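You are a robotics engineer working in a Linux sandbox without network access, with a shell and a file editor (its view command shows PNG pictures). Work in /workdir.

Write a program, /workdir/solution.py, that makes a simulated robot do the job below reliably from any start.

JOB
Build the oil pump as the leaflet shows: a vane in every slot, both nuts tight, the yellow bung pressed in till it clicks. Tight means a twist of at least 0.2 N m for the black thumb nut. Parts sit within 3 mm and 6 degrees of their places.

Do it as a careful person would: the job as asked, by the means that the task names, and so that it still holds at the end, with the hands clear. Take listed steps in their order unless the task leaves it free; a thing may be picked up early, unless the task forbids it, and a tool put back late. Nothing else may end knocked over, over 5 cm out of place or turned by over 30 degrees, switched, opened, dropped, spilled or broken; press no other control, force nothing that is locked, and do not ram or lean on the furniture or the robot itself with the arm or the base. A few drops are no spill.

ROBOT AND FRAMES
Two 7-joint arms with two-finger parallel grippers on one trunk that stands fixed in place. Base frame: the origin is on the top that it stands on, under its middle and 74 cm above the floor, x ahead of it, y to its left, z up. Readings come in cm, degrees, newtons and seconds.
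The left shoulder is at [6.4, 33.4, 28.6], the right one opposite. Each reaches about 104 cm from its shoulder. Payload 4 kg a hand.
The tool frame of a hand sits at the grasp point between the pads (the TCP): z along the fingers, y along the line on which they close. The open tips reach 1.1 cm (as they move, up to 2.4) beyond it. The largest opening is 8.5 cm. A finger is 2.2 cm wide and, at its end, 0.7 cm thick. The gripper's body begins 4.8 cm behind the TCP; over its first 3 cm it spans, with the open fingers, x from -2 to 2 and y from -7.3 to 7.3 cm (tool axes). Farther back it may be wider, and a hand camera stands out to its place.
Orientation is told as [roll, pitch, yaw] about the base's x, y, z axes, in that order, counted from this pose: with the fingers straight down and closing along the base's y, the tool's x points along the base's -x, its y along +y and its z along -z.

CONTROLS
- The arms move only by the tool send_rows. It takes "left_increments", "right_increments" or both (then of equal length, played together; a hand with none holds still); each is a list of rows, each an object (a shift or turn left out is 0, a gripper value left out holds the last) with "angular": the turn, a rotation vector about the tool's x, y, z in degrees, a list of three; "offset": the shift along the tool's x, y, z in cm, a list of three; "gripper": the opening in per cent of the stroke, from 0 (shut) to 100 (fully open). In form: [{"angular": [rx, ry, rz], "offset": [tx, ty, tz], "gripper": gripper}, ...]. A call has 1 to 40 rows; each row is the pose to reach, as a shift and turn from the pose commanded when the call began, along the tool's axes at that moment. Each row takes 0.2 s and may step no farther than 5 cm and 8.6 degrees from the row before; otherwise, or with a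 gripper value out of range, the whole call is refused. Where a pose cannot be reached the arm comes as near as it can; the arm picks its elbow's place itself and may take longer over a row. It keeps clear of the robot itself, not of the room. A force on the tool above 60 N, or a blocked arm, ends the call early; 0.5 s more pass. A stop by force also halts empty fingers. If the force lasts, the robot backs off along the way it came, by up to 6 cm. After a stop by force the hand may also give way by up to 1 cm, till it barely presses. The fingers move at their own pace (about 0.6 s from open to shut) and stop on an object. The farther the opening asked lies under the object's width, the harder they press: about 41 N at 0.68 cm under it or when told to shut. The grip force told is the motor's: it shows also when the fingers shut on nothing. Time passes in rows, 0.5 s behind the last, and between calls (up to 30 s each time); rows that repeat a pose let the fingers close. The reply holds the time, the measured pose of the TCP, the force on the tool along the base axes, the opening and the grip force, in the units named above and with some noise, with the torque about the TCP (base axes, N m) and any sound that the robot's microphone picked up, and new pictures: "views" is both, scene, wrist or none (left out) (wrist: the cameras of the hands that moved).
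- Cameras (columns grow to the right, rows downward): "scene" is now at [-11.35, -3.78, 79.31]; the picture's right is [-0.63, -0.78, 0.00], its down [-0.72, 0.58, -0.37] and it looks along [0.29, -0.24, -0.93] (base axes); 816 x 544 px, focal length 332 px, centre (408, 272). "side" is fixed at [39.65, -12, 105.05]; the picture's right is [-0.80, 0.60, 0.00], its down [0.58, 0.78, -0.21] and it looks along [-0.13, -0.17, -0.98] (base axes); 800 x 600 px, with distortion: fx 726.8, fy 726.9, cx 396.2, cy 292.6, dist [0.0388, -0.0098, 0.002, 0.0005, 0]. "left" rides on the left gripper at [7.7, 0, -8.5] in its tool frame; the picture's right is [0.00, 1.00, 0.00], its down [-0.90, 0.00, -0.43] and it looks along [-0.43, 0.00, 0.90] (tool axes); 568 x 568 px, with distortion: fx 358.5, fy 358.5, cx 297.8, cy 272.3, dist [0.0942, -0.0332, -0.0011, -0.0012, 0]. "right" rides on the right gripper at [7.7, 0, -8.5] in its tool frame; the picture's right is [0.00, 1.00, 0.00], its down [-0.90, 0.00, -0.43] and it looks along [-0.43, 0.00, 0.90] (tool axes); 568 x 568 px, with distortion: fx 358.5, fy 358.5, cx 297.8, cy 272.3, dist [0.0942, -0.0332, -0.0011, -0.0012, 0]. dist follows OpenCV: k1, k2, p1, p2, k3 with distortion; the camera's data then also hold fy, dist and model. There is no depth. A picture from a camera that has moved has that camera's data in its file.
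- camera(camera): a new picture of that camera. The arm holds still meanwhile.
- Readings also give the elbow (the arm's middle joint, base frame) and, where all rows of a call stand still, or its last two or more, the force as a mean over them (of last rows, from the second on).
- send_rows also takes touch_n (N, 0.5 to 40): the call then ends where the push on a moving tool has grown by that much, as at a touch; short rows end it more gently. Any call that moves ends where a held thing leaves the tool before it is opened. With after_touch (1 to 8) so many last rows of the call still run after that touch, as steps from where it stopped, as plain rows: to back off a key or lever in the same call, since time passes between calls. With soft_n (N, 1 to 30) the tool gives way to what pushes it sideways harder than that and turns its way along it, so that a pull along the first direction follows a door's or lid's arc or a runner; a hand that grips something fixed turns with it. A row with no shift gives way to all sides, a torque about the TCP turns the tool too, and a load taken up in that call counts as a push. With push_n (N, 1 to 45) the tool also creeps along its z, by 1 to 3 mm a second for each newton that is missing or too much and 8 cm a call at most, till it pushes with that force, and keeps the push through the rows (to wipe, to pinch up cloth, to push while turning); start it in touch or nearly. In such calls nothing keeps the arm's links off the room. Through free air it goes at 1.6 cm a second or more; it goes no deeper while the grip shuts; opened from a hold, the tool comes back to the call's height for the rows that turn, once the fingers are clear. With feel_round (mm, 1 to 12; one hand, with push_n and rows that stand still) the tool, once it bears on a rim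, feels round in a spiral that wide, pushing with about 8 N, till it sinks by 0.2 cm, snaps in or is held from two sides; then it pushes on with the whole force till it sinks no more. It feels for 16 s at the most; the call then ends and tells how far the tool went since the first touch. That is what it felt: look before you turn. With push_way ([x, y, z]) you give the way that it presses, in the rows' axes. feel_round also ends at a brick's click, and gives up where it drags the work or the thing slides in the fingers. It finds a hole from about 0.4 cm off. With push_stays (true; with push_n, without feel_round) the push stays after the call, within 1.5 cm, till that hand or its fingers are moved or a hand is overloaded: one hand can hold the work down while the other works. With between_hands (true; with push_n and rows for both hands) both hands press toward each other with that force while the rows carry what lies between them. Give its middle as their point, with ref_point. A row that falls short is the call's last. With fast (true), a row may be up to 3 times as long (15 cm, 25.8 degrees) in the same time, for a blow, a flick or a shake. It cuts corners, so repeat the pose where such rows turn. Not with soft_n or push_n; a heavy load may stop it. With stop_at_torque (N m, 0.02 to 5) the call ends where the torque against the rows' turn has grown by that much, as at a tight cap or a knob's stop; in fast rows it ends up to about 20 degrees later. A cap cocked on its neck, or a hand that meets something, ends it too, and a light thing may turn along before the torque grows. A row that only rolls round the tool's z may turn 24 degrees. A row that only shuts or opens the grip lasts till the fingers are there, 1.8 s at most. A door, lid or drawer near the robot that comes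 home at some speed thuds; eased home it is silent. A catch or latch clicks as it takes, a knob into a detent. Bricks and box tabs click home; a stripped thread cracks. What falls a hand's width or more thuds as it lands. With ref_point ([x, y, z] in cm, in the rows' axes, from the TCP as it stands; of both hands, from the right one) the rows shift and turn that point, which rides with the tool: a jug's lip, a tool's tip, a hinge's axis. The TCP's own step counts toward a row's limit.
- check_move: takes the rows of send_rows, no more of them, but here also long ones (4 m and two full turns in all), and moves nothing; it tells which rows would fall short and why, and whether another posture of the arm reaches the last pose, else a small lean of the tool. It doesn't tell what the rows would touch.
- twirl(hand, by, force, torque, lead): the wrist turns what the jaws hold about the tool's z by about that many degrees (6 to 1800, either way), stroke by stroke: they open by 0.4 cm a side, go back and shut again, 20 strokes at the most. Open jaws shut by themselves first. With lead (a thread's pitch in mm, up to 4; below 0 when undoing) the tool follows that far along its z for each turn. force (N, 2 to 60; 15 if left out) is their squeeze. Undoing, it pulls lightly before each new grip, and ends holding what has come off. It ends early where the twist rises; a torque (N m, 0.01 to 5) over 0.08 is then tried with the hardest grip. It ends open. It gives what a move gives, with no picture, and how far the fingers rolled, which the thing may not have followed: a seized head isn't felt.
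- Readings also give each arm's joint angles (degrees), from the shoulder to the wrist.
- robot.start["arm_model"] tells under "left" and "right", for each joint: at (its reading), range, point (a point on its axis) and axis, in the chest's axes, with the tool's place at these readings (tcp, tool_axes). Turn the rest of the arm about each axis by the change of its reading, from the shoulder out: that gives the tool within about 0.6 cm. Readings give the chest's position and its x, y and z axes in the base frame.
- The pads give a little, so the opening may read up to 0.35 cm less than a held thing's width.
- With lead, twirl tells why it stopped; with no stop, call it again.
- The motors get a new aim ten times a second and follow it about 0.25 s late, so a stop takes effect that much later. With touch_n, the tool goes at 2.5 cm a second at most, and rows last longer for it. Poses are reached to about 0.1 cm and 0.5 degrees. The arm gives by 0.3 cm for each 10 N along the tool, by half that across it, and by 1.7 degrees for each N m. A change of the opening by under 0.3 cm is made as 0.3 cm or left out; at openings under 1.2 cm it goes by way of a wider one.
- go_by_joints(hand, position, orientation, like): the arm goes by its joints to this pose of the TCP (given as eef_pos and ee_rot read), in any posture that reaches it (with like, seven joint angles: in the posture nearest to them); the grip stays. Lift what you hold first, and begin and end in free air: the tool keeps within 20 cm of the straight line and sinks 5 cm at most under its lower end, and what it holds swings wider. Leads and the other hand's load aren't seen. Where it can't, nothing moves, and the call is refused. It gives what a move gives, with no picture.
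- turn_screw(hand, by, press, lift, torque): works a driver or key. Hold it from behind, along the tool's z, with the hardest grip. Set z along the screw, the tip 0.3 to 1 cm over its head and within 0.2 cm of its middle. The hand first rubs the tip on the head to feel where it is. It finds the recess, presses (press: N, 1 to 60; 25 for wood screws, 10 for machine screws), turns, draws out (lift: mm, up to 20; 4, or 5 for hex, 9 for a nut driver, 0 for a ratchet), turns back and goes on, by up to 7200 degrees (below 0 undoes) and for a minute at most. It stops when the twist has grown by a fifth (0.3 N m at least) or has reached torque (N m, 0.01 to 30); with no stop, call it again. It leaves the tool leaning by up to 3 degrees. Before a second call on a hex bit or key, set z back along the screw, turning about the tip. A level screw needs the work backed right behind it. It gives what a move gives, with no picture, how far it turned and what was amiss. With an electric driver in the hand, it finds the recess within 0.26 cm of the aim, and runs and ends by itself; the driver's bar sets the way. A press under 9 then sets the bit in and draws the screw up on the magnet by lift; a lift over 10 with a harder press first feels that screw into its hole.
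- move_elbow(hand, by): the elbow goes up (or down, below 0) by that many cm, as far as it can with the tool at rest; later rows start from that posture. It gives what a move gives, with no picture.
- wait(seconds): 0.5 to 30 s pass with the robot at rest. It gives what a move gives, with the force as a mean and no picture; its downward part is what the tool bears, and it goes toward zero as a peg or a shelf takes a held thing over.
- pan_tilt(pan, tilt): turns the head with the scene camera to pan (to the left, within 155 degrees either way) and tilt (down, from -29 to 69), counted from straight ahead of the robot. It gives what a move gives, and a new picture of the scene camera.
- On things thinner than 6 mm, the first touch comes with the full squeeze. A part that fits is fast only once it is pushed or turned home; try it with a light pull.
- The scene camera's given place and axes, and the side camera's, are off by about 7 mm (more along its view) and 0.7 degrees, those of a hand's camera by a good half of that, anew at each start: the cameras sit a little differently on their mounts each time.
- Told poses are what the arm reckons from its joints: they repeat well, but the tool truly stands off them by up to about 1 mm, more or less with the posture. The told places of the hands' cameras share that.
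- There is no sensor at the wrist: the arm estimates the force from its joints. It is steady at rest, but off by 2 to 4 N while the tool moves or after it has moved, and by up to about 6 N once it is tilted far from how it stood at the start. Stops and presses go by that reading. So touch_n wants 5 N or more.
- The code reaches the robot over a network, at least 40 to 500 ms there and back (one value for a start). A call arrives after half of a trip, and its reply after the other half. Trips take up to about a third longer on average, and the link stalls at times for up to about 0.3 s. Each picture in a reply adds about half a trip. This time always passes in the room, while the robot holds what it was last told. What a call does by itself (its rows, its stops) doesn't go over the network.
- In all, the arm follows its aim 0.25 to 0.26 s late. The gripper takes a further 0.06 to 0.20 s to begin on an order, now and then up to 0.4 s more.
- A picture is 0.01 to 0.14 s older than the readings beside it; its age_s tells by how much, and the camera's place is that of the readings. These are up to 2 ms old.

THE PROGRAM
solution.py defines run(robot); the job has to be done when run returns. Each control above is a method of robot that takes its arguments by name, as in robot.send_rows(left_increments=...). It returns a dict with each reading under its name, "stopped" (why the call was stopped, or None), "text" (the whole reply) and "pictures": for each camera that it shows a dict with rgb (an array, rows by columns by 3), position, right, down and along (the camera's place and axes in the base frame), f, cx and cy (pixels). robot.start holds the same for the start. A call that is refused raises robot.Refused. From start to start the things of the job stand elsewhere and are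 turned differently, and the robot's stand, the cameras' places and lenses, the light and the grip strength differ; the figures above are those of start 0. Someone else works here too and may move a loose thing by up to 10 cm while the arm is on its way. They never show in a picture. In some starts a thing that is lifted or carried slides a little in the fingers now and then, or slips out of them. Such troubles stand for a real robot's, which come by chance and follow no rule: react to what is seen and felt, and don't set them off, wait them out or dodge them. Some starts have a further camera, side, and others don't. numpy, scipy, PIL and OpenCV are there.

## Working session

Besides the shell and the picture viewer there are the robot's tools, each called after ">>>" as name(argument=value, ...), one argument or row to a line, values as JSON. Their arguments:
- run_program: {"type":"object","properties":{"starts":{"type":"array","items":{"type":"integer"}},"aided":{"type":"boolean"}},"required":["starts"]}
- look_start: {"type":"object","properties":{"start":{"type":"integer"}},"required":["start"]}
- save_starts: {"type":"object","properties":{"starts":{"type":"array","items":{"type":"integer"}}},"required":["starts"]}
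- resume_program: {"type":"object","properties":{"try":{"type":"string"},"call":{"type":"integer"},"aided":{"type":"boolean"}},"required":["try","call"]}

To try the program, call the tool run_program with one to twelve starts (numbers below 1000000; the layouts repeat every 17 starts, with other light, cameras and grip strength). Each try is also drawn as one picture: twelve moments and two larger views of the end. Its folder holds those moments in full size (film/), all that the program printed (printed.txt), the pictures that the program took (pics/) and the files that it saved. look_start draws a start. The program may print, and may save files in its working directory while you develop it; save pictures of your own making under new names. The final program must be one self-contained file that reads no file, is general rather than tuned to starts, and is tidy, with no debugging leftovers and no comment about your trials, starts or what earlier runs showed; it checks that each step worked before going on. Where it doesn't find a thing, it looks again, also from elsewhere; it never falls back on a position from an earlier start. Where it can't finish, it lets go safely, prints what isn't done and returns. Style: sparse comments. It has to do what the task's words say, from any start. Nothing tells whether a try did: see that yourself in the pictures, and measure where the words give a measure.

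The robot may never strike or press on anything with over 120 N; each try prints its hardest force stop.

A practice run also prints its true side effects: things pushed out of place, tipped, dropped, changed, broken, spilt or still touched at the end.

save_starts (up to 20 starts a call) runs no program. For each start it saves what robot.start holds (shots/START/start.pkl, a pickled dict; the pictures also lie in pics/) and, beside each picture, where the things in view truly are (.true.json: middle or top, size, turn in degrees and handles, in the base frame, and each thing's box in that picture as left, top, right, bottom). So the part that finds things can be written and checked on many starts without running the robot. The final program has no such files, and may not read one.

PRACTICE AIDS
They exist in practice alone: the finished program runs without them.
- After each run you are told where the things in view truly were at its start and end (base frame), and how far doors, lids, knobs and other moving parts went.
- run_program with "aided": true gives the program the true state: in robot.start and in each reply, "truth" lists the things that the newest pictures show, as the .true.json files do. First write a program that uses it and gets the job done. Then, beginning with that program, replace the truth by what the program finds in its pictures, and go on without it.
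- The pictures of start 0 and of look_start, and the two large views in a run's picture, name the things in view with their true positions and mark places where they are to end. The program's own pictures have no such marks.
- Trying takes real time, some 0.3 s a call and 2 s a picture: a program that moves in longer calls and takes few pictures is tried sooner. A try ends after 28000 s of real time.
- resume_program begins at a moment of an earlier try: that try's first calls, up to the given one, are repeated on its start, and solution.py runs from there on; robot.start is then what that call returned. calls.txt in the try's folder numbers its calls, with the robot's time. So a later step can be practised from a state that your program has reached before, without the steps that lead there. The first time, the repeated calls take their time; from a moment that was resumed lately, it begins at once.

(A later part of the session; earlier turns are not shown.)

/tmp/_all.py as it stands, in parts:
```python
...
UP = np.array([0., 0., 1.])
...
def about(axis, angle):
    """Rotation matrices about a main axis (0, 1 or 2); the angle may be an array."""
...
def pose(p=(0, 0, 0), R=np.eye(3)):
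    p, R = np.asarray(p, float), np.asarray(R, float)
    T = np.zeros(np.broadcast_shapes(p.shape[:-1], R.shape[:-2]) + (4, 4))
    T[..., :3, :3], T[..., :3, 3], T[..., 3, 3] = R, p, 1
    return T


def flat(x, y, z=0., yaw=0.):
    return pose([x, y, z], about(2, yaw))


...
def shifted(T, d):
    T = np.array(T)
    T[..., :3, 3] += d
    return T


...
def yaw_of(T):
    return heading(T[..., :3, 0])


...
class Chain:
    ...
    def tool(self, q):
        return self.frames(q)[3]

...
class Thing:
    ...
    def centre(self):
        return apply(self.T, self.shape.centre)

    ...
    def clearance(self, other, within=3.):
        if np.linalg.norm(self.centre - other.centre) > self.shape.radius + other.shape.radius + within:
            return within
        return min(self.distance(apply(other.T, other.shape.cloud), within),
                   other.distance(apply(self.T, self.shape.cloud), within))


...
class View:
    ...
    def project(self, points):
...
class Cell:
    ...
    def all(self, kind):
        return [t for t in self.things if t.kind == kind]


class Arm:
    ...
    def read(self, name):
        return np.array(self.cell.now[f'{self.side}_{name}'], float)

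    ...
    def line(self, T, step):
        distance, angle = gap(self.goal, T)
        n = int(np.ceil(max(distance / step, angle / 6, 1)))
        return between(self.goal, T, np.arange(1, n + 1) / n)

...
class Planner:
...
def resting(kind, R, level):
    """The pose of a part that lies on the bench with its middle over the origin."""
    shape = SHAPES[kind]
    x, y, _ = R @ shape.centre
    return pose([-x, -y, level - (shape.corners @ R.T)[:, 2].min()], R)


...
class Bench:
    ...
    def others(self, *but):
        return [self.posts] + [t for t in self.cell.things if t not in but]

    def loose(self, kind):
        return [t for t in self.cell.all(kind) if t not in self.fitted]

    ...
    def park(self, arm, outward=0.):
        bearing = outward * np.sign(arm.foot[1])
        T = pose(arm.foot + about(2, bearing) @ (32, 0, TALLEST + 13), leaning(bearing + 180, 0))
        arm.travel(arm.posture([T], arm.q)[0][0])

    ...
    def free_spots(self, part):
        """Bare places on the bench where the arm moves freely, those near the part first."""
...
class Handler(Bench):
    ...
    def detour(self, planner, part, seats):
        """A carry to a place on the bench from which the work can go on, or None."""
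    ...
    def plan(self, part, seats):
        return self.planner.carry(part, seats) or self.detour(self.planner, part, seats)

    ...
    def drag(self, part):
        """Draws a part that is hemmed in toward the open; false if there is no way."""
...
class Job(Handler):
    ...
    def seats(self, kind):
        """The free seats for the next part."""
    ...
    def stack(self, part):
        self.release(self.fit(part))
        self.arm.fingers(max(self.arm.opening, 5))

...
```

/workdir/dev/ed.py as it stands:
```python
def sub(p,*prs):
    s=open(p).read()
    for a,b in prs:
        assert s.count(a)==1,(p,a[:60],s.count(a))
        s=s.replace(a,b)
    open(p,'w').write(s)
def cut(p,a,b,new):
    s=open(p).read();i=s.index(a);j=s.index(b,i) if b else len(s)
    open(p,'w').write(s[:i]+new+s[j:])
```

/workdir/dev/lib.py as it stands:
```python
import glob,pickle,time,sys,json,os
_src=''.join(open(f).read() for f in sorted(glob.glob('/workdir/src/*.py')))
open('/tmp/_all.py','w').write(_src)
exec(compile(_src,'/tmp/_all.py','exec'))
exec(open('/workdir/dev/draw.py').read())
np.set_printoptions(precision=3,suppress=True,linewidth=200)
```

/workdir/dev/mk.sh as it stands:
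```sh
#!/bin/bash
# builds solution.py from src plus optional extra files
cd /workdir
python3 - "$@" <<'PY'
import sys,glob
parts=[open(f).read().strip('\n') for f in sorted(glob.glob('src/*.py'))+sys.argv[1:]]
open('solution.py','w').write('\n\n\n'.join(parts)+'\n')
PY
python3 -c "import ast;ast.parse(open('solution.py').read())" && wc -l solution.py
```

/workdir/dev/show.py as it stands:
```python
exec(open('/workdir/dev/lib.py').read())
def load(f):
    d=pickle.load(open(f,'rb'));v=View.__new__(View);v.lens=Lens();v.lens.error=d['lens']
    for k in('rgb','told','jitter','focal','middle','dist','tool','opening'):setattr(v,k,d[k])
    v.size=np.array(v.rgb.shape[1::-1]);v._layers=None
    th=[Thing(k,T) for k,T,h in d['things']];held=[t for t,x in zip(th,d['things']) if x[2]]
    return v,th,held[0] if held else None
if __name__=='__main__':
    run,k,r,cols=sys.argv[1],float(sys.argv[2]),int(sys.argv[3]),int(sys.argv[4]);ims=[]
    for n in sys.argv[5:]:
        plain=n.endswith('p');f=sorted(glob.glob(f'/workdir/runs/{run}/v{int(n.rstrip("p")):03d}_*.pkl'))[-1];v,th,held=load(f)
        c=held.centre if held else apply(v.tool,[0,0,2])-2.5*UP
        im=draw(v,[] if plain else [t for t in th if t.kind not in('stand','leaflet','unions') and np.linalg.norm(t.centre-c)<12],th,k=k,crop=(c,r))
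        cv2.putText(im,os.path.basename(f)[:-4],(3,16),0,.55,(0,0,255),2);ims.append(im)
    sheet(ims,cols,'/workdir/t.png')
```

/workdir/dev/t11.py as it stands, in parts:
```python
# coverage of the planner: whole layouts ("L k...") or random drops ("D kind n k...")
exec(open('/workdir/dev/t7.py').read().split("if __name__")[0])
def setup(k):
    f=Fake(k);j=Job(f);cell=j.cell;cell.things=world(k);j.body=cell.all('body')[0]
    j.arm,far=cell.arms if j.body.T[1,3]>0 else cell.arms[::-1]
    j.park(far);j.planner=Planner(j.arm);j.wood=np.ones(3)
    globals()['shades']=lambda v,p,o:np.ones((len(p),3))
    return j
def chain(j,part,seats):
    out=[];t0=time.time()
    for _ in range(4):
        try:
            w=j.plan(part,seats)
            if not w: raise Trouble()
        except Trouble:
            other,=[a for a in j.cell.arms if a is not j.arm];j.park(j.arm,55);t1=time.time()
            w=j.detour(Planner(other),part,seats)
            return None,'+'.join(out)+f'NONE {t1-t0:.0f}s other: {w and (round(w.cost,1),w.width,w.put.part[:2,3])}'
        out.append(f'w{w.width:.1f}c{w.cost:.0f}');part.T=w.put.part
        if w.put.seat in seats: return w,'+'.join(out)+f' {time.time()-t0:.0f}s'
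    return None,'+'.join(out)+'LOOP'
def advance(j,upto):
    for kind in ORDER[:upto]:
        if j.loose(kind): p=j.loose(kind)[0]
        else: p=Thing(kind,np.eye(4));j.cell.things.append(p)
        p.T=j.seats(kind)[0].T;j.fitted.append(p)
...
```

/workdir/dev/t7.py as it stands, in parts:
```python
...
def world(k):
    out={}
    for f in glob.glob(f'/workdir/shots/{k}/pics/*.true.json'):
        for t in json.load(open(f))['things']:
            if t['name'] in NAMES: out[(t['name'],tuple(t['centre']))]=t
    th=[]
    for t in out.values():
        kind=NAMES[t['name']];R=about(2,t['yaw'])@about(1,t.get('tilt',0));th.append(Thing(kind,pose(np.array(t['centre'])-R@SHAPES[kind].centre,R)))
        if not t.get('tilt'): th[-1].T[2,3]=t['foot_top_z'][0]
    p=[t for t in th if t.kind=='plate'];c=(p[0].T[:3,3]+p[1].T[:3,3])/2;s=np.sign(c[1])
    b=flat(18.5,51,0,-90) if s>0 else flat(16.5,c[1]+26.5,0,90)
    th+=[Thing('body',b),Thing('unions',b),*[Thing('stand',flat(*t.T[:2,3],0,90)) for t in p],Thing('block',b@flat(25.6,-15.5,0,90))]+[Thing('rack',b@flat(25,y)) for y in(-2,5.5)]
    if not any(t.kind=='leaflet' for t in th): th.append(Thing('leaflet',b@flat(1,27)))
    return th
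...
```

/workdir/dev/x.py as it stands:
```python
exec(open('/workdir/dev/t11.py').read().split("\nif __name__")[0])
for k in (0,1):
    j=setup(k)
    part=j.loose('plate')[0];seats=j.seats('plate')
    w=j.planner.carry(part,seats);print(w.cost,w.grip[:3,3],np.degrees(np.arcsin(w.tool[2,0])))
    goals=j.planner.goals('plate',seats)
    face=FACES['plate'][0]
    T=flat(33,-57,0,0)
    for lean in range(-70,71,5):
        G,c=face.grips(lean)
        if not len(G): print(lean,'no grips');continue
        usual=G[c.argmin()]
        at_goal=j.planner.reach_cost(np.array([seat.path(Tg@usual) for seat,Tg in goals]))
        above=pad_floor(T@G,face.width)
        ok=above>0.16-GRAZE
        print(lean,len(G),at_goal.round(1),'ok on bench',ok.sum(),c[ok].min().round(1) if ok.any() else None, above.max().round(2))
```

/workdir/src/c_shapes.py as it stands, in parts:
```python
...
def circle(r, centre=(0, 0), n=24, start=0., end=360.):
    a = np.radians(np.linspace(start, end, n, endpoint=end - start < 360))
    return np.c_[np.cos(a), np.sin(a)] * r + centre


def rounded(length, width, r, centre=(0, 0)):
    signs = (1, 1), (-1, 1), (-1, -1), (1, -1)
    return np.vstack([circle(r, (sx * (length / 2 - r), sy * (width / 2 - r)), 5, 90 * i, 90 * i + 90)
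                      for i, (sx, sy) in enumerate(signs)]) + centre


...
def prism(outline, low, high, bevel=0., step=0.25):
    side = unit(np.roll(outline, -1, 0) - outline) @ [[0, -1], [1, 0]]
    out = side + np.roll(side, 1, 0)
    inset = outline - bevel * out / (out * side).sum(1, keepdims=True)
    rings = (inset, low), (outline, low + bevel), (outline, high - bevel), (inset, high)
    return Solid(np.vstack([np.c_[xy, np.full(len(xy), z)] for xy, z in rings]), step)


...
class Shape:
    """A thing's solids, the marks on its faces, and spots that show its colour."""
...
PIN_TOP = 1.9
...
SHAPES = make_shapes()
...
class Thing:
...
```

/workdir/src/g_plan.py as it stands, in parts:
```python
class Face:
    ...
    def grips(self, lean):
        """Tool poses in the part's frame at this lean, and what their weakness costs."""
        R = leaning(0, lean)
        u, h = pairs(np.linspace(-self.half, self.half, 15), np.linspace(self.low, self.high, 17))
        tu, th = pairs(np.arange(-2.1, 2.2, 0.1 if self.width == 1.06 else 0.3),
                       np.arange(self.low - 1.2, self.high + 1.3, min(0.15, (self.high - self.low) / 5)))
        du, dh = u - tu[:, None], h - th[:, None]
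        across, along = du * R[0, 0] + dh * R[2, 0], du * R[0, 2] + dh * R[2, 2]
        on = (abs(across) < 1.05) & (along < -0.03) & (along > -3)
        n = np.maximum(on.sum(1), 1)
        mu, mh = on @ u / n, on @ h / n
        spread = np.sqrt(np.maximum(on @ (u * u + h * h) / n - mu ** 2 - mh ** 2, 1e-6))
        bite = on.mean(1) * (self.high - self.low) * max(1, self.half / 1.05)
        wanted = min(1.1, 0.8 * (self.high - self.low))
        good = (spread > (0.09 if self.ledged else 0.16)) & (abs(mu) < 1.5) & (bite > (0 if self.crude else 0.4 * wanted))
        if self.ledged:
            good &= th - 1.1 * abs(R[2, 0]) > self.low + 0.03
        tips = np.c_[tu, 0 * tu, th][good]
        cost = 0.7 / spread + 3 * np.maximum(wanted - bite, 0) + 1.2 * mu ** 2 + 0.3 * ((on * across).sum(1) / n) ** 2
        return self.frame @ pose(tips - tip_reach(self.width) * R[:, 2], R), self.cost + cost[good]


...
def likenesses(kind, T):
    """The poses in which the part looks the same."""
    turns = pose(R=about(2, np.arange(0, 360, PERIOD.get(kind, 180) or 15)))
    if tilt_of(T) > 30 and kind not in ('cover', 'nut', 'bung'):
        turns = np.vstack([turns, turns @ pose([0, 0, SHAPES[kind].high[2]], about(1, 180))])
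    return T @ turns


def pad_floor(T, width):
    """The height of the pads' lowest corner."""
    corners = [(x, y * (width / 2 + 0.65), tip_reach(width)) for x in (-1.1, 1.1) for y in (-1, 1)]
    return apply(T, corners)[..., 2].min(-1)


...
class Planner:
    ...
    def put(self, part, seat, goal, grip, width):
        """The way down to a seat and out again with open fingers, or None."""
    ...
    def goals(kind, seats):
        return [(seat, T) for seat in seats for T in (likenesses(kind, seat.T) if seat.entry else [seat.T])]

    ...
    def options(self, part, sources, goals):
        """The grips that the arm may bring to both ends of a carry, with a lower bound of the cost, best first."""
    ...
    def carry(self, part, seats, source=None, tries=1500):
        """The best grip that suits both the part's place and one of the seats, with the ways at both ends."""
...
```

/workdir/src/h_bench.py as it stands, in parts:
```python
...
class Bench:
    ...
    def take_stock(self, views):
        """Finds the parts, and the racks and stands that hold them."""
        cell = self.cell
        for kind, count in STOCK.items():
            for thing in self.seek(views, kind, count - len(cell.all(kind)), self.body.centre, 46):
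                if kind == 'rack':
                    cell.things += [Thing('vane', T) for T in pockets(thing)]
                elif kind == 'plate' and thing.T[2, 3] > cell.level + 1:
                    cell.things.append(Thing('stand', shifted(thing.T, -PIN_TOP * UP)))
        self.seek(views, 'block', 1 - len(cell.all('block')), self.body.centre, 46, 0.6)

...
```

```bash
cd /workdir && sed -n 1,274p src/c_shapes.py
```

```text
class Solid:
    """A convex body: its face planes, and points along its edges with the faces that meet there."""

    def __init__(self, corners, step=0.25):
        hull = spatial.ConvexHull(corners)
        self.corners = hull.points[hull.vertices]
        self.planes = np.unique(hull.equations.round(4), axis=0)
        self.low, self.high = self.corners.min(0), self.corners.max(0)
        self.centre = (self.low + self.high) / 2
        self.radius = np.linalg.norm(self.corners - self.centre, axis=1).max()
        edges = []
        for i, k in zip(*np.nonzero(hull.neighbors > np.arange(len(hull.neighbors))[:, None])):
            n1, n2 = hull.equations[i, :3], hull.equations[hull.neighbors[i, k], :3]
            if n1 @ n2 < 0.9995:
                edges.append(edge(*hull.points[np.delete(hull.simplices[i], k)], n1, n2, step))
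        self.edges = np.vstack(edges)

    def distance(self, points):
        return (points @ self.planes[:, :3].T + self.planes[:, 3]).max(-1)

    def hides(self, eye, points):
        start = self.planes[:, :3] @ eye + self.planes[:, 3] + 0.01
        rate = (points - eye) @ self.planes[:, :3].T
        t = -start / np.where(abs(rate) < 1e-9, 1e-9, rate)
        enter, leave = np.where(rate < 0, t, 0).max(1), np.where(rate >= 0, t, 1).min(1)
        return (np.minimum(leave, 1) - enter) * np.linalg.norm(points - eye, axis=1) > 0.02


def edge(a, b, n1, n2, step=0.25):
    """Rows of point, direction, two face normals, length and whether the edge shows as a crease."""
    length = np.linalg.norm(b - a)
    n = max(1, round(length / step))
    crease = n1 is n2 or n1 @ n2 < 0.3 or (n1 @ n2 < 0.8 and min(abs(n1[2]), abs(n2[2])) < 0.1 < n1[2] + n2[2])
    rest = np.concatenate([(b - a) / length, n1, n2, [length / n, crease]])
    return np.hstack([a + np.outer((np.arange(n) + 0.5) / n, b - a), np.tile(rest, (n, 1))])


def mark(outline, z, face=1, closed=True):
    points, normal = np.c_[outline, np.full(len(outline), z)], UP * face
    ends = zip(points, np.roll(points, -1, 0)) if closed else zip(points, points[1:])
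    return np.vstack([edge(a, b, normal, normal) for a, b in ends])


def circle(r, centre=(0, 0), n=24, start=0., end=360.):
    a = np.radians(np.linspace(start, end, n, endpoint=end - start < 360))
    return np.c_[np.cos(a), np.sin(a)] * r + centre


def rounded(length, width, r, centre=(0, 0)):
    signs = (1, 1), (-1, 1), (-1, -1), (1, -1)
    return np.vstack([circle(r, (sx * (length / 2 - r), sy * (width / 2 - r)), 5, 90 * i, 90 * i + 90)
                      for i, (sx, sy) in enumerate(signs)]) + centre


def spun(points, angle):
    return points @ about(2, angle)[:2, :2].T


def prism(outline, low, high, bevel=0., step=0.25):
    side = unit(np.roll(outline, -1, 0) - outline) @ [[0, -1], [1, 0]]
    out = side + np.roll(side, 1, 0)
    inset = outline - bevel * out / (out * side).sum(1, keepdims=True)
    rings = (inset, low), (outline, low + bevel), (outline, high - bevel), (inset, high)
    return Solid(np.vstack([np.c_[xy, np.full(len(xy), z)] for xy, z in rings]), step)


def box(low, high, T=np.eye(4), step=0.25):
    return Solid(apply(T, list(itertools.product(*zip(low, high)))), step)


def rod(a, b, r, step=2.):
    along = unit(np.subtract(b, a))
    u = unit(np.cross(along, [0.3, 0.9, 0.1]))
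    rim = circle(r, n=16) @ [u, np.cross(along, u)]
    return Solid(np.vstack([rim + a, rim + b]), step)


class Shape:
    """A thing's solids, the marks on its faces, and spots that show its colour."""

    def __init__(self, solids, marks=(), spots=(), core=()):
        edges = np.vstack([s.edges for s in solids])
        for solid in core:
            edges = edges[solid.distance(edges[:, :3] * (1, 1, 0) + solid.centre) > -0.01]
        self.edges = np.vstack([edges, *marks])
        self.solids, self.spots = [*solids, *core], np.array(spots, float).reshape(-1, 3)
        self.corners = np.vstack([s.corners for s in solids])
        self.low, self.high = self.corners.min(0), self.corners.max(0)
        self.centre = (self.low + self.high) / 2
        self.radius = np.linalg.norm(self.corners - self.centre, axis=1).max()
        points = np.vstack([self.corners, self.edges[:, :3]])
        self.cloud = points[np.unique((points / 0.3).round(), axis=0, return_index=True)[1]]


STUD = 4.0
DECK = 2.8
STUD_TOP = 8.38
SHAFT_TOP = 6.75
PIN_TOP = 1.9
RACK_FLOOR = 0.6
RACK_TOP = 1.4
RACK_PITCH = 4.2
SLOT = 1.56
BOTH = -1, 1
SIX = range(0, 360, 60)


def flange():
    half = np.vstack([[[2.12, -2.69]], circle(1.09, (STUD, 0), 9, -56, 56), [[2.12, 2.69]]])
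    return np.vstack([half, -half])


def hexagon(r):
    return circle(r, n=6, start=30, end=390)


def eyes(r):
    return [circle(r, (s * STUD, 0), 16) for s in BOTH]


def at(points, z):
    return np.c_[points, np.full(len(points), z)]


def on_faces(outlines, height):
    return [mark(o, z, face) for o in outlines for z, face in ((height, 1), (0, -1))]


def make_shapes():
    cheeks = [(sx * x, sy * y) for x, y in ((2.9, 0.9), (2.3, 1.9), (3.2, 1.3)) for sx in BOTH for sy in BOTH]
    kidneys = [mark(arc * (sx, sy), 0.6, closed=False) for sx in BOTH for sy in BOTH
               for arc in (circle(1.82, n=6, start=26, end=62), circle(1.39, n=6, start=62, end=26))]
    slot_end = np.array([[0.9, -0.3], [0.9, 0.3]])
    lobe = np.vstack([slot_end[1:], circle(2., n=7, start=8.63, end=51.37), spun(slot_end[:1], 60)])
    return {
        'body': Shape(
            [prism(rounded(14, 8.4, 0.7), 0, 0.8, 0.1), prism(rounded(10.8, 6.2, 0.8), 0.8, DECK, 0.12),
             prism(circle(0.63, n=16), DECK, DECK + 0.6), prism(hexagon(0.577), DECK + 0.6, DECK + 3),
             prism(circle(0.46, n=16), DECK + 2.7, SHAFT_TOP, 0.15)]
            + [prism(outline, DECK - 0.3, STUD_TOP, 0.09) for outline in eyes(0.39)]
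            + [prism(circle(0.55, (sx * 6.2, sy * 3.4), 6), 0.8, 1.18) for sx in BOTH for sy in BOTH],
            [mark(outline, STUD_TOP) for outline in eyes(0.3)] + [mark(circle(0.31, n=16), SHAFT_TOP)],
            at(np.array(cheeks) * 1.4, DECK)),
        'unions': Shape([rod((s * 3.4, -3.1, 1.75), (s * 3.4, -5.1, 1.75), 0.6, 0.25) for s in BOTH],
                        spots=[(s * 3.4, y, 2.37) for s in BOTH for y in (-3.9, -4.3, -4.7)]),
        'plate': Shape([prism(flange(), 0, 0.6)], on_faces(eyes(0.53) + [circle(0.73)], 0.6) + kidneys, at(cheeks, 0.6)),
        'ring': Shape([prism(flange(), 0, 2.4)], on_faces(eyes(0.52) + [circle((2.53, 2.19), n=48)], 2.4),
                      np.vstack([at(cheeks, 2.4), at(cheeks, 0), at([(x, s * 2.71) for x in (-1, 0, 1) for s in BOTH], 1.2)])),
        'cover': Shape([prism(flange(), 0, 1.32, 0.1), prism(circle(1.39), 1.02, 1.72, 0.05)],
                       on_faces(eyes(0.51), 1.32) + [mark(circle(0.53), 1.72)],
                       np.vstack([at(cheeks, 1.32), at(cheeks, 0), at([(x, s * 2.71) for x in (-1, 0, 1) for s in BOTH], 0.7)])),
        'rotor': Shape([prism(spun(lobe, a), 0, 2.4) for a in SIX],
                       on_faces([hexagon(0.63)], 2.4) + [mark(spun(slot_end, a), 2.4, closed=False) for a in SIX],
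                       np.vstack([at(hexagon(1.5), 2.4), at(hexagon(1.5), 0), at(hexagon(2.02), 1.2)]),
                       [prism(hexagon(1.04), 0, 2.4)]),
        'vane': Shape([prism(np.array([[1, 1], [-1, 1], [-1, -1], [1, -1]]) * (0.53, 0.25), 0, 2.3, step=0.12)],
                      spots=[(x, 0, z) for x in (-0.2, 0, 0.2) for z in (1.7, 2, 2.2)]),
        'nut': Shape([prism(circle(1.29, n=32), 0.48, 1.5), prism(circle(0.8), 0, 0.48)], on_faces([circle(0.47, n=16)], 1.5),
                     np.vstack([at(circle(0.85, n=8), 1.5), at(circle(1.05, n=8), 0.48), at(circle(1.31, n=8), 1)])),
        'bung': Shape([prism(circle(0.98), 0.96, 2), prism(circle(0.48, n=16), 0, 0.96)],
                      spots=np.vstack([at(circle(0.5, n=6), 2), at(circle(1., n=8), 1.5), at(circle(0.3, n=3), 0)])),
        'rack': Shape([prism(rounded(12.62, 3.6, 0.3), 0, RACK_TOP)]
                      + [prism(circle(0.28, (s * 5.65, 0), 6), RACK_TOP, RACK_TOP + 0.2) for s in BOTH],
                      spots=at([(x, y) for x in (-2.1, 2.1) for y in (-1, 0, 1)], RACK_TOP)),
        'block': Shape([prism(rounded(4.8, 3.6, 0.3), 0, 1.4)], [mark(circle(0.6), 1.4)],
                       at([(x, y) for x in (-1.2, 1.2) for y in (-1.1, 1.1)], 1.4)),
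        'stand': Shape([prism(rounded(6, 9, 0.2), 0, 0.8), prism(circle(1., n=12), 0.8, PIN_TOP)]),
        'pot': Shape([Solid(np.vstack([at(circle(3.3, n=32), 0), at(circle(4., n=32), 9.8)]), 0.5)],
                     spots=at(circle(4.05, n=16), 9.7)),
        'leaflet': Shape([Solid([(s * 21, y, z) for s in BOTH for y, z in ((-9.65, 0), (5.8, 26.5), (9.65, 0))], 1.)],
                         spots=[(x, -9.68 + 0.583 * z, z) for x, z in zip(*pairs((-20.3, 20.3), range(1, 26, 3)))]
                         + [(x, -9.4, 0.5) for x in range(-18, 19, 3)]),
        'print': Shape([box((-21, -9.65, 0), (21, 5.8, 26.5), step=9)],
                       spots=[(x, -9.7 + 0.583 * z, z) for x, z in zip(*pairs(range(-19, 20, 2), np.arange(1, 23, 1.5)))]),
    }


SHAPES = make_shapes()


def tip_reach(opening):
    """How far the finger tips reach beyond the TCP."""
    return np.sqrt(5.72 ** 2 - (opening / 2 - 0.55) ** 2) - 3.32


class Hand:
    """The gripper at one opening, as boxes in the tool frame."""
    known = {}

    def __init__(self, opening):
        y, tip = opening / 2, tip_reach(opening)
        crank = np.array([5.4 + 0.11 * opening, -6.3 - 0.27 * opening])
        boxes = []

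        def link(a, b, half_x, r):
            a, b = np.array(a), np.array(b)
            R = about(0, np.degrees(np.arctan2(b[1] - a[1], b[0] - a[0])))
            boxes.append((pose([0, *(a + b) / 2], R), [half_x, np.linalg.norm(b - a) / 2 + 0.7 * r, r]))

        def block(x0, x1, y0, y1, z0, z1):
            boxes.append((pose([(x0 + x1) / 2, (y0 + y1) / 2, (z0 + z1) / 2]), [(x1 - x0) / 2, abs(y1 - y0) / 2, (z1 - z0) / 2]))

        for s in (1, -1):
            block(-1.1, 1.1, s * y, s * (y + 0.65), tip - 3.75, tip)
        for s in (1, -1):
            block(-1.1, 1.1, s * (y + 0.5), s * (y + 1.25), tip - 4.3, tip - 0.7)
            link((s * (y + 0.7), tip - 4.45), (s * 1.3, -7.7), 1.95, 0.65)
            link((s * (y + 0.8), tip - 4.5), (s * (y + 2.6), tip - 5.1), 1.35, 0.6)
            link((s * (y + 2.55), tip - 5.1), (s * crank[0], crank[1]), 1.35, 0.65)
            link((s * crank[0], crank[1]), (s * 3, -8.4), 0.8, 0.6)
        block(-2, 2, -2.2, 2.2, -7, -4.8)
        block(-2, 2, -3.8, 3.8, -9.5, -6.5)
        block(-3.6, 3.6, -3.6, 3.6, -24, -9.3)
        block(-5.8, -3.6, -1.7, 1.7, -12.5, -8.2)
        block(3.6, 8.3, -4.7, 4.7, -16.2, -13.8)
        boxes.append((pose([8.15, 0, -9.75], about(1, -25.6)), [1.55, 1.4, 1.25]))
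        self.poses, self.half = np.array([b[0] for b in boxes]), np.array([b[1] for b in boxes])
        self.solids = [box(-h, h, T, 1.) for T, h in zip(self.poses, self.half)]
        points = np.vstack([np.vstack([s.corners, s.edges[:, :3]]) for s in self.solids])
        self.cloud = points[np.unique((points / 0.5).round(), axis=0, return_index=True)[1]]
        self.pads = Shape([box(-h, h, T) for T, h in zip(self.poses[:2], self.half[:2])])
        self.front = Shape(self.solids[:14])

    @classmethod
    def at(cls, opening):
        key = round(float(np.clip(opening, 0, 8.5)) * 20)
        if key not in cls.known:
            cls.known[key] = cls(key / 20)
        return cls.known[key]


def box_distance(poses, half, points):
    """Distance of each point (columns) from each box (rows)."""
    over = abs((points - poses[:, None, :3, 3]) @ poses[:, :3, :3]) - half[:, None]
    return np.linalg.norm(np.maximum(over, 0), axis=2) + np.minimum(over.max(2), 0)


def line_distance(points, a, b):
    along = b - a
    share = np.clip(((points - a) * along).sum(-1) / (along * along).sum(-1), 0, 1)
    return np.linalg.norm(points - a - share[..., None] * along, axis=-1)


class Thing:
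    def __init__(self, kind, T, shape=None):
        self.kind, self.T, self.score = kind, T, 0.
        self.misses, self.askew = 0, False
        self.shape = shape or SHAPES[kind]

    @property
    def centre(self):
        return apply(self.T, self.shape.centre)

    @property
    def bottom(self):
        return apply(self.T, self.shape.corners)[:, 2].min()

    def distance(self, points, within=3.):
        """How near the nearest of these points comes."""
        points, least = apply(inv(self.T), points), within
        points = points[((points > self.shape.low - within) & (points < self.shape.high + within)).all(1)]
        for solid in self.shape.solids if len(points) else ():
            near = points[((points > solid.low - least) & (points < solid.high + least)).all(1)]
            if len(near):
                least = min(least, solid.distance(near).min())
        return least

    def clearance(self, other, within=3.):
        if np.linalg.norm(self.centre - other.centre) > self.shape.radius + other.shape.radius + within:
            return within
        return min(self.distance(apply(other.T, other.shape.cloud), within),
                   other.distance(apply(self.T, self.shape.cloud), within))
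```

```bash
cd /workdir && ls runs | tail -12; ls runs/022_start0 | head -80 | tr '\n' ' '; cat dev/show2.py; cat dev/lg.sh dev/rs.sh
```

```text
020_start19
020_start21
020_start25
020_start26
020_start29
020_start31
021_start19
021_start21
021_start29
021_start31
022_start0
022_start3
calls.txt film film.png log.txt pics printed.txt solution.py state0025.pkl state0048.pkl state0052.pkl state0056.pkl state0060.pkl state0064.pkl state0068.pkl state0072.pkl state0076.pkl state0080.pkl state0084.pkl state0088.pkl state0092.pkl state0096.pkl v011_confirm.pkl v012_close.pkl v013_close.pkl v014_close.pkl v015_close.pkl v016_close.pkl v017_close.pkl v018_close.pkl v018_confirm.pkl v019_close.pkl v019_confirm.pkl v020_close.pkl v020_confirm.pkl v021_close.pkl v021_confirm.pkl v022_close.pkl v022_confirm.pkl v023_close.pkl v023_confirm.pkl v024_close.pkl v024_confirm.pkl v025_close.pkl v025_confirm.pkl v026_close.pkl v026_confirm.pkl v027_close.pkl v027_confirm.pkl v028_close.pkl v028_confirm.pkl v029_close.pkl v029_confirm.pkl v030_close.pkl v030_confirm.pkl exec(open('/workdir/dev/show.py').read().split("if __name__")[0])
k,r,cols=float(sys.argv[1]),int(sys.argv[2]),int(sys.argv[3]);ims=[]
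for a in sys.argv[4:]:
    run,ns=a.split(':')
    run=glob.glob(f'/workdir/runs/{run.replace("_","_start")}')[0]
    for n in ns.split(','):
        plain=n.endswith('p');f=sorted(glob.glob(f'{run}/v{int(n.rstrip("p")):03d}_*.pkl'))[-1];v,th,held=load(f)
        c=apply(v.tool,[0,0,1.5]) if held else apply(v.tool,[0,0,2])-2.5*UP
        im=draw(v,[] if plain else [t for t in th if t.kind not in('stand','leaflet','unions') and np.linalg.norm(t.centre-c)<12],th,k=k,crop=(c,r))
        cv2.putText(im,a.split(':')[0][4:]+' '+os.path.basename(f)[1:-4],(3,16),0,.5,(0,0,255),2);ims.append(im)
sheet(ims,cols,'/workdir/t.png')
#!/bin/bash
# lg.sh RUN [from-pattern] [width] [drop-pattern]
grep -v '^  \|^Trace\|^$' /workdir/runs/$1/log.txt | sed -n "/${2:-study}/,\$p" | grep -v "${4:-settle\|register}" | sed 's/np.float64//g;s/array//g;s/  */ /g;s/\[ /[/g;s/ \]/]/g;s/-0\. /0 /g;s/0\. /0 /g;s/-0\.\]/0]/g;s/ 0\./ ./g;s/-0\./-./g;s/^\[\([0-9]*\) [0-9]*\]/\1/' | cut -c1-${3:-170}
#!/bin/bash
# rs.sh RUN STATE [extra]: builds a resuming solution and tells the call number
cd /workdir
t=$(grep "checkpoint $2 " runs/$1/log.txt | sed 's/^\[[0-9]* \([0-9.]*\)\].*/\1/')
echo "RESUME = '/workdir/runs/$1/state$(printf %04d $2).pkl'" > dev/x.py
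dev/mk.sh dev/tail.py dev/x.py $3
awk -v t=$t '{d=$2-t; if(d<0)d=-d; if(d<0.6)print}' runs/$1/calls.txt
```

```bash
cd /workdir && python3 - <<'EOF'
import pickle,cv2,glob,numpy as np
ims=[]
for n in (12,14,16):
    f=sorted(glob.glob(f'runs/022_start0/v{n:03d}_*.pkl'))[0]
    d=pickle.load(open(f,'rb'));ims.append(d['rgb'][:,:,::-1])
cv2.imwrite('t.png',np.hstack(ims))
EOF
```

```text
(no output)
```

View /workdir/t.png

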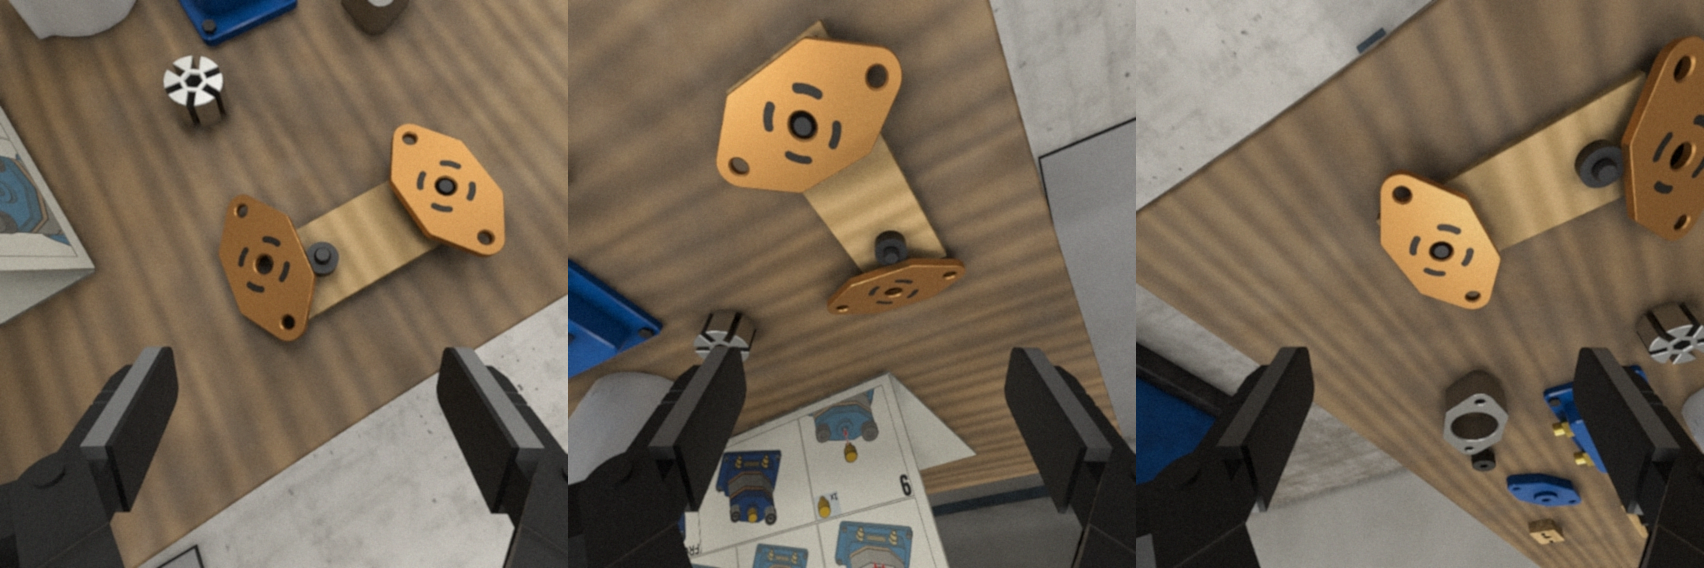

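```bash
cd /workdir && python3 - <<'EOF'
exec(open('dev/ed.py').read())
sub('src/g_plan.py',("(bite > (0 if self.crude else 0.4 * wanted))","(bite > (0 if self.crude else 0.4 * wanted - 0.1))"))
EOF
dev/mk.sh; cat > dev/x.py <<'EOF'
exec(open('/workdir/dev/t11.py').read().split("\nif __name__")[0])
for k in (0,):
    j=setup(k)
    part=j.loose('plate')[0];seats=j.seats('plate')
    spots=j.free_spots(part);print([s[:2].round() for s in spots])
    for s in spots[:4]:
      for yaw in (0,60,120):
        T=flat(*s[:2],0,yaw)@resting('plate',np.eye(3),0)
        t0=time.time()
        opts=j.planner.options(part,likenesses('plate',T),j.planner.goals('plate',seats))
        w=j.planner.carry(part,seats,T)
        print(s[:2].round(),yaw,len(opts),w and (round(w.cost,1),np.degrees(np.arcsin(w.tool[2,0])).round(),pad_floor(w.tool,5.4).round(2),w.put.drop),f'{time.time()-t0:.1f}s',flush=True)
EOF
timeout 550 python3 dev/x.py; timeout 400 python3 dev/t11.py D plate 12 0 1 2
```

```text
2434 solution.py
[array([ 33., -57.]), array([ 37., -51.]), array([ -1., -68.]), array([ 40., -44.]), array([ 42., -37.])]
[ 33. -57.] 0 80 (np.float64(8.1), np.float64(45.0), np.float64(0.06), np.float64(0.28781745930520464)) 0.3s
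[ 33. -57.] 60 80 (np.float64(8.0), np.float64(45.0), np.float64(0.06), np.float64(0.28781745930520464)) 0.1s
[ 33. -57.] 120 80 (np.float64(8.2), np.float64(45.0), np.float64(0.06), np.float64(0.28781745930520464)) 0.2s
[ 37. -51.] 0 80 (np.float64(8.1), np.float64(45.0), np.float64(0.06), np.float64(0.28781745930520464)) 0.1s
[ 37. -51.] 60 80 (np.float64(8.0), np.float64(45.0), np.float64(0.06), np.float64(0.28781745930520464)) 0.1s
[ 37. -51.] 120 80 (np.float64(8.1), np.float64(45.0), np.float64(0.06), np.float64(0.28781745930520464)) 0.1s
[ -1. -68.] 0 80 (np.float64(8.1), np.float64(45.0), np.float64(0.06), np.float64(0.13781745930520461)) 0.2s
[ -1. -68.] 60 80 (np.float64(8.2), np.float64(45.0), np.float64(0.06), np.float64(0.28781745930520464)) 0.2s
[ -1. -68.] 120 80 (np.float64(8.1), np.float64(45.0), np.float64(0.06), np.float64(0.28781745930520464)) 0.2s
[ 40. -44.] 0 80 (np.float64(8.2), np.float64(45.0), np.float64(0.06), np.float64(0.28781745930520464)) 0.2s
[ 40. -44.] 60 80 (np.float64(8.0), np.float64(45.0), np.float64(0.06), np.float64(0.28781745930520464)) 0.1s
[ 40. -44.] 120 80 (np.float64(8.1), np.float64(45.0), np.float64(0.06), np.float64(0.28781745930520464)) 0.2s
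0 [ 15.6 -55.6] tilt 0 h 0.6 stand 0.6 foot 25 NONE 3s other: None
failed 1 of 36
```

```bash
cd /workdir && cat dev/fake.py | head -70; grep -n "found\|suspects" runs/022_start0/log.txt | head -5 | cut -c1-300
```

```text
# kinematic stand-in for the robot, for dry runs of the planner
class Fake:
    class Refused(Exception): pass
    def __init__(s,k):
        s.start=pickle.load(open(f'/workdir/shots/{k}/start.pkl','rb'));s.now=dict(s.start);s.calls=0
        s.c={h:Chain(s.start['arm_model'][h],s.start['chest position']) for h in('left','right')}
    def set(s,h,q,dt):
        T=s.c[h].tool(q);s.now=dict(s.now);s.calls+=1
        s.now.update({h+'_joint angles':list(q),h+'_eef_pos':list(T[:3,3]),h+'_ee_rot':list(Rotation.from_matrix(T[:3,:3]@DOWN).as_euler('xyz',degrees=True)),'time':s.now['time']+dt,'stopped':None})
        return s.now
    def go_by_joints(s,hand,position,orientation,like): return s.set(hand,np.array(like),1.4+.048*abs(np.array(like)-s.now[hand+'_joint angles']).max())
    def send_rows(s,**kw):
        for h in s.c:
            rows=kw.get(h+'_increments')
            if rows:
                q=np.array(s.now[h+'_joint angles']);T=s.c[h].tool(q)
                p=s.c[h].follow(q,[T@pose(r['offset'],turn(r['angular'])) for r in rows])
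                if s.c[h].slack(p).min()<0: print('LIMIT',p[s.c[h].slack(p).argmin()])
                s.set(h,p[-1],.5+.2*len(rows))
                if 'gripper' in rows[-1]: s.now[h+'_opening']=rows[-1]['gripper']*.0855
        return s.now
    def camera(s,camera): return {'pictures':{camera:s.start['pictures'][camera]}}
18:[41 101]   suspects [12, 13, 14] [ 11. -61.] [(array([ 20.1, -62.5,   2.3]), 0, np.float64(0.57)), (array([ 20.1, -62.5,   2.4]), 0, np.float64(0.57)), (array([ 20.1, -62.5,   2.3]), 0, np.float64(0.57))] cpu 11 [([7.7, -61.0, 1.3], 22)]
19:[48 124]   suspects [15, 16, 17] [ 20. -63.] [(array([ 20.2, -62.5,   2.2]), 0, np.float64(0.65)), (array([ 20.2, -62.5,   2.3]), 0, np.float64(0.65)), (array([ 20.2, -62.5,   2.3]), 0, np.float64(0.65))] cpu 12 [([7.7, -61.0, 1.3], 22)]
20:[48 124]   found plate [ 20.18 -62.5    2.25] 0 0.65 TRUE [-0.18 -0.   -0.05] tilt 0 vs 0 yaw -0
```

```bash
cd /workdir && python3 - <<'EOF'
exec(open('dev/ed.py').read())
cut('dev/t11.py','def chain(j,part,seats):','def advance(','''def chain(j,part,seats):
    out=[];t0=time.time();j.main=j.arm;j.press=lambda *a:None
    for _ in range(7):
        w=j.plan(part,seats)
        if not w:
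            hemmed=min(part.clearance(t) for t in j.others(part))<1
            c=part.centre
            if hemmed and j.drag(part): out.append(f'drag{(part.centre-c)[:2]}');continue
            other,=[a for a in j.cell.arms if a is not j.arm];j.park(j.arm,55)
            w=j.detour(Planner(other),part,seats)
            if w: out.append('relay');part.T=w.put.part;continue
            if j.drag(part): out.append(f'drag{(part.centre-c)[:2]}');continue
            return None,'+'.join(out)+f' NONE {time.time()-t0:.0f}s'
        out.append(f'w{w.width:.1f}c{w.cost:.0f}');part.T=w.put.part
        if w.put.seat in seats: return w,'+'.join(out)+f' {time.time()-t0:.0f}s'
    return None,'+'.join(out)+'LOOP'
''')
EOF
cat > dev/x.py <<'EOF'
exec(open('/workdir/dev/t11.py').read().split("\nif __name__")[0])
j=setup(0)
part=min(j.loose('plate'),key=lambda t:t.centre[0]);seats=j.seats('plate')
d=pickle.load(open(glob.glob('/workdir/runs/022_start0/v014_*.pkl')[0],'rb'))
t=d['truth'];t=t['things'] if isinstance(t,dict) else t
print([x for x in t if 'plate' in x['name']])
print([(t.kind,t.T[:3,3],yaw_of(t.T)) for t in j.cell.all('stand')])
part.T=flat(15.6,-55.6,0,20)@resting('plate',np.eye(3),0)
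for yaw in (0,10,170):
    part.T=flat(15.6,-55.9,0,yaw)@resting('plate',np.eye(3),0)
    print(min(part.clearance(t) for t in j.others(part)),chain(j,part,seats)[1])
EOF
timeout 550 python3 dev/x.py
```

```text
[{'name': 'port plate', 'centre': [20.0, -62.5, 2.2], 'size': [10.2, 5.4, 0.6], 'yaw': 90.0, 'tilt': 0, 'foot_top_z': [1.9, 2.5]}, {'name': 'port plate', 'centre': [7.7, -61.0, 1.3], 'size': [10.2, 5.4, 0.6], 'yaw': 83.0, 'tilt': 22, 'foot_top_z': [0.0, 2.5]}]
[('stand', array([ 20. , -62.5,   0. ]), np.float64(90.0)), ('stand', array([ 11. , -62.5,   0. ]), np.float64(90.0))]
0.9100000000000015 drag[-1.8  1.8]+w5.4c8 5s
0.561638198613108 drag[-1.2  2.2]+w5.4c8 3s
0.5788122050877096 w6.8c8+w5.4c8 2s
```

```bash
cd /workdir && cat dev/show.py | head -40; cat > dev/x.py <<'EOF'
exec(open('/workdir/dev/show.py').read().split("if __name__")[0])
ims=[]
for n in (12,14,16):
    v,th,held=load(sorted(glob.glob(f'/workdir/runs/022_start0/v{n:03d}_*.pkl'))[0])
    xs,ys=np.meshgrid(np.arange(3,28,.05),np.arange(-55,-70,-.05))
    P=np.stack([xs,ys,0*xs+.8],-1).reshape(-1,3)
    uv=v.project(P)
    uv=uv[0] if isinstance(uv,tuple) else uv
    im=cv2.remap(np.ascontiguousarray(v.rgb[:,:,::-1]).astype(np.uint8),*uv[:,:2].reshape(*xs.shape,2).astype(np.float32).transpose(2,0,1),cv2.INTER_LINEAR)
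    for x in range(4,28,2): cv2.line(im,(int((x-3)*20),0),(int((x-3)*20),8),(0,0,255));cv2.putText(im,str(x),(int((x-3)*20)-5,20),0,.35,(0,0,255))
    for y in range(56,70,2): cv2.line(im,(0,int((y-55)*20)),(8,int((y-55)*20)),(0,0,255));cv2.putText(im,str(y),(10,int((y-55)*20)+4),0,.35,(0,0,255))
    ims.append(im)
cv2.imwrite('/workdir/t.png',np.hstack(ims))
EOF
python3 dev/x.py
```

```text
exec(open('/workdir/dev/lib.py').read())
def load(f):
    d=pickle.load(open(f,'rb'));v=View.__new__(View);v.lens=Lens();v.lens.error=d['lens']
    for k in('rgb','told','jitter','focal','middle','dist','tool','opening'):setattr(v,k,d[k])
    v.size=np.array(v.rgb.shape[1::-1]);v._layers=None
    th=[Thing(k,T) for k,T,h in d['things']];held=[t for t,x in zip(th,d['things']) if x[2]]
    return v,th,held[0] if held else None
if __name__=='__main__':
    run,k,r,cols=sys.argv[1],float(sys.argv[2]),int(sys.argv[3]),int(sys.argv[4]);ims=[]
    for n in sys.argv[5:]:
        plain=n.endswith('p');f=sorted(glob.glob(f'/workdir/runs/{run}/v{int(n.rstrip("p")):03d}_*.pkl'))[-1];v,th,held=load(f)
        c=held.centre if held else apply(v.tool,[0,0,2])-2.5*UP
        im=draw(v,[] if plain else [t for t in th if t.kind not in('stand','leaflet','unions') and np.linalg.norm(t.centre-c)<12],th,k=k,crop=(c,r))
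        cv2.putText(im,os.path.basename(f)[:-4],(3,16),0,.55,(0,0,255),2);ims.append(im)
    sheet(ims,cols,'/workdir/t.png')
```

View /workdir/t.png

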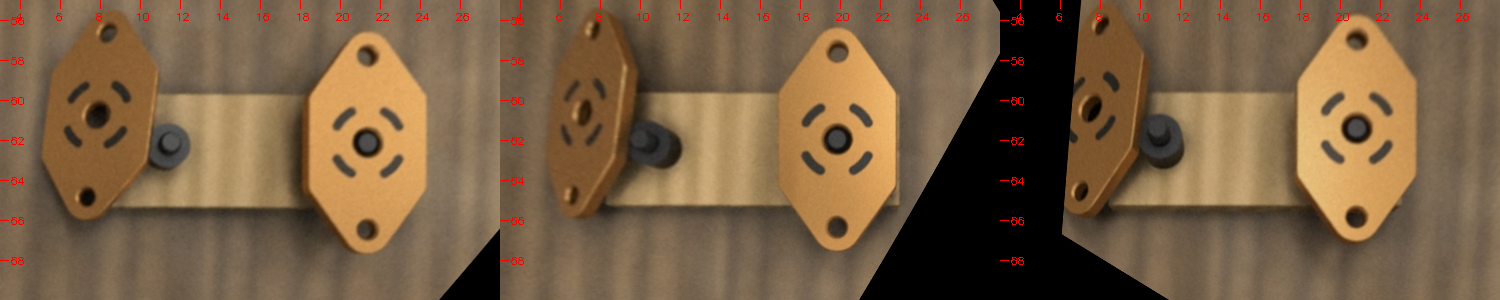

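```bash
cd /workdir && python3 - <<'EOF'
exec(open('dev/ed.py').read())
sub('src/c_shapes.py',("""        'stand': Shape([prism(rounded(6, 9, 0.2), 0, 0.8), prism(circle(1., n=12), 0.8, PIN_TOP)]),
""","""        'stand': Shape([board, prism(circle(1.1, n=12), 0.8, PIN_TOP)]),
        'board': Shape([board]),
"""),("""    return {
        'body'""","""    board = prism(rounded(5.65, 5.65, 0.1), 0, 0.8)
    return {
        'body'"""))
sub('src/h_bench.py',("""                    cell.things.append(Thing('stand', shifted(thing.T, -PIN_TOP * UP)))
""","""                    foot = shifted(thing.T, -PIN_TOP * UP)
                    cell.things += [Thing('board', shifted(t.T, (foot - t.T)[:3, 3] / 2)) for t in cell.all('stand')]
                    cell.things.append(Thing('stand', foot))
"""))
sub('dev/t7.py',("for t in p],Thing('block'","for t in p],Thing('board',flat(*c[:2],0,90)),Thing('block'"))
EOF
grep -n "'stand'" src/*.py dev/*.py | cut -c1-150
dev/mk.sh; cat > dev/x.py <<'EOF'
exec(open('/workdir/dev/t11.py').read().split("\nif __name__")[0])
j=setup(0)
part=min(j.loose('plate'),key=lambda t:t.centre[0]);seats=j.seats('plate')
for s in (22,-22):
    R=about(2,83)@about(0,s)
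    part.T=pose(np.array([7.7,-61,1.3])-R@SHAPES['plate'].centre,R)
    print(min(part.clearance(t) for t in j.others(part)),chain(j,part,seats)[1])
EOF
timeout 550 python3 dev/x.py
```

```text
src/c_shapes.py:168:        'stand': Shape([board, prism(circle(1.1, n=12), 0.8, PIN_TOP)]),
src/h_bench.py:140:                    cell.things += [Thing('board', shifted(t.T, (foot - t.T)[:3, 3] / 2)) for t in cell.all('stand')]
src/h_bench.py:141:                    cell.things.append(Thing('stand', foot))
src/h_bench.py:170:                   'plate': [shifted(stand.T, PIN_TOP * UP) for stand in self.cell.all('stand')]}
dev/show.py:13:        im=draw(v,[] if plain else [t for t in th if t.kind not in('stand','leaflet','unions') and np.linalg.norm(t.centre-c)<12],th,k=
dev/show2.py:9:        im=draw(v,[] if plain else [t for t in th if t.kind not in('stand','leaflet','unions') and np.linalg.norm(t.centre-c)<12],th,k=
dev/t7.py:15:    th+=[Thing('body',b),Thing('unions',b),*[Thing('stand',flat(*t.T[:2,3],0,90)) for t in p],Thing('board',flat(*c[:2],0,90)),Thing('blo
dev/t9.py:3:    f=Fake(k);cell=Cell(f);cell.things=[t for t in world(k) if t.kind in('body','unions','leaflet','stand','rack','block')];B=cell.all('bo
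2438 solution.py
-0.3766245948264022 drag[-6.1 -3.5]+w5.4c3+w5.4c8 3s
0.03016080850592484 w5.4c3+w5.4c8 1s
```

```bash
cd /workdir && sed -i 's/^CHAOS = .*/CHAOS = dict(plate=.4, rotor=.6, ring=.6, vane=.25, cover=.7, nut=.5, bung=.7)/' dev/chaos.py && dev/mk.sh dev/tail.py dev/chaos.py
```

```text
2643 solution.py
```

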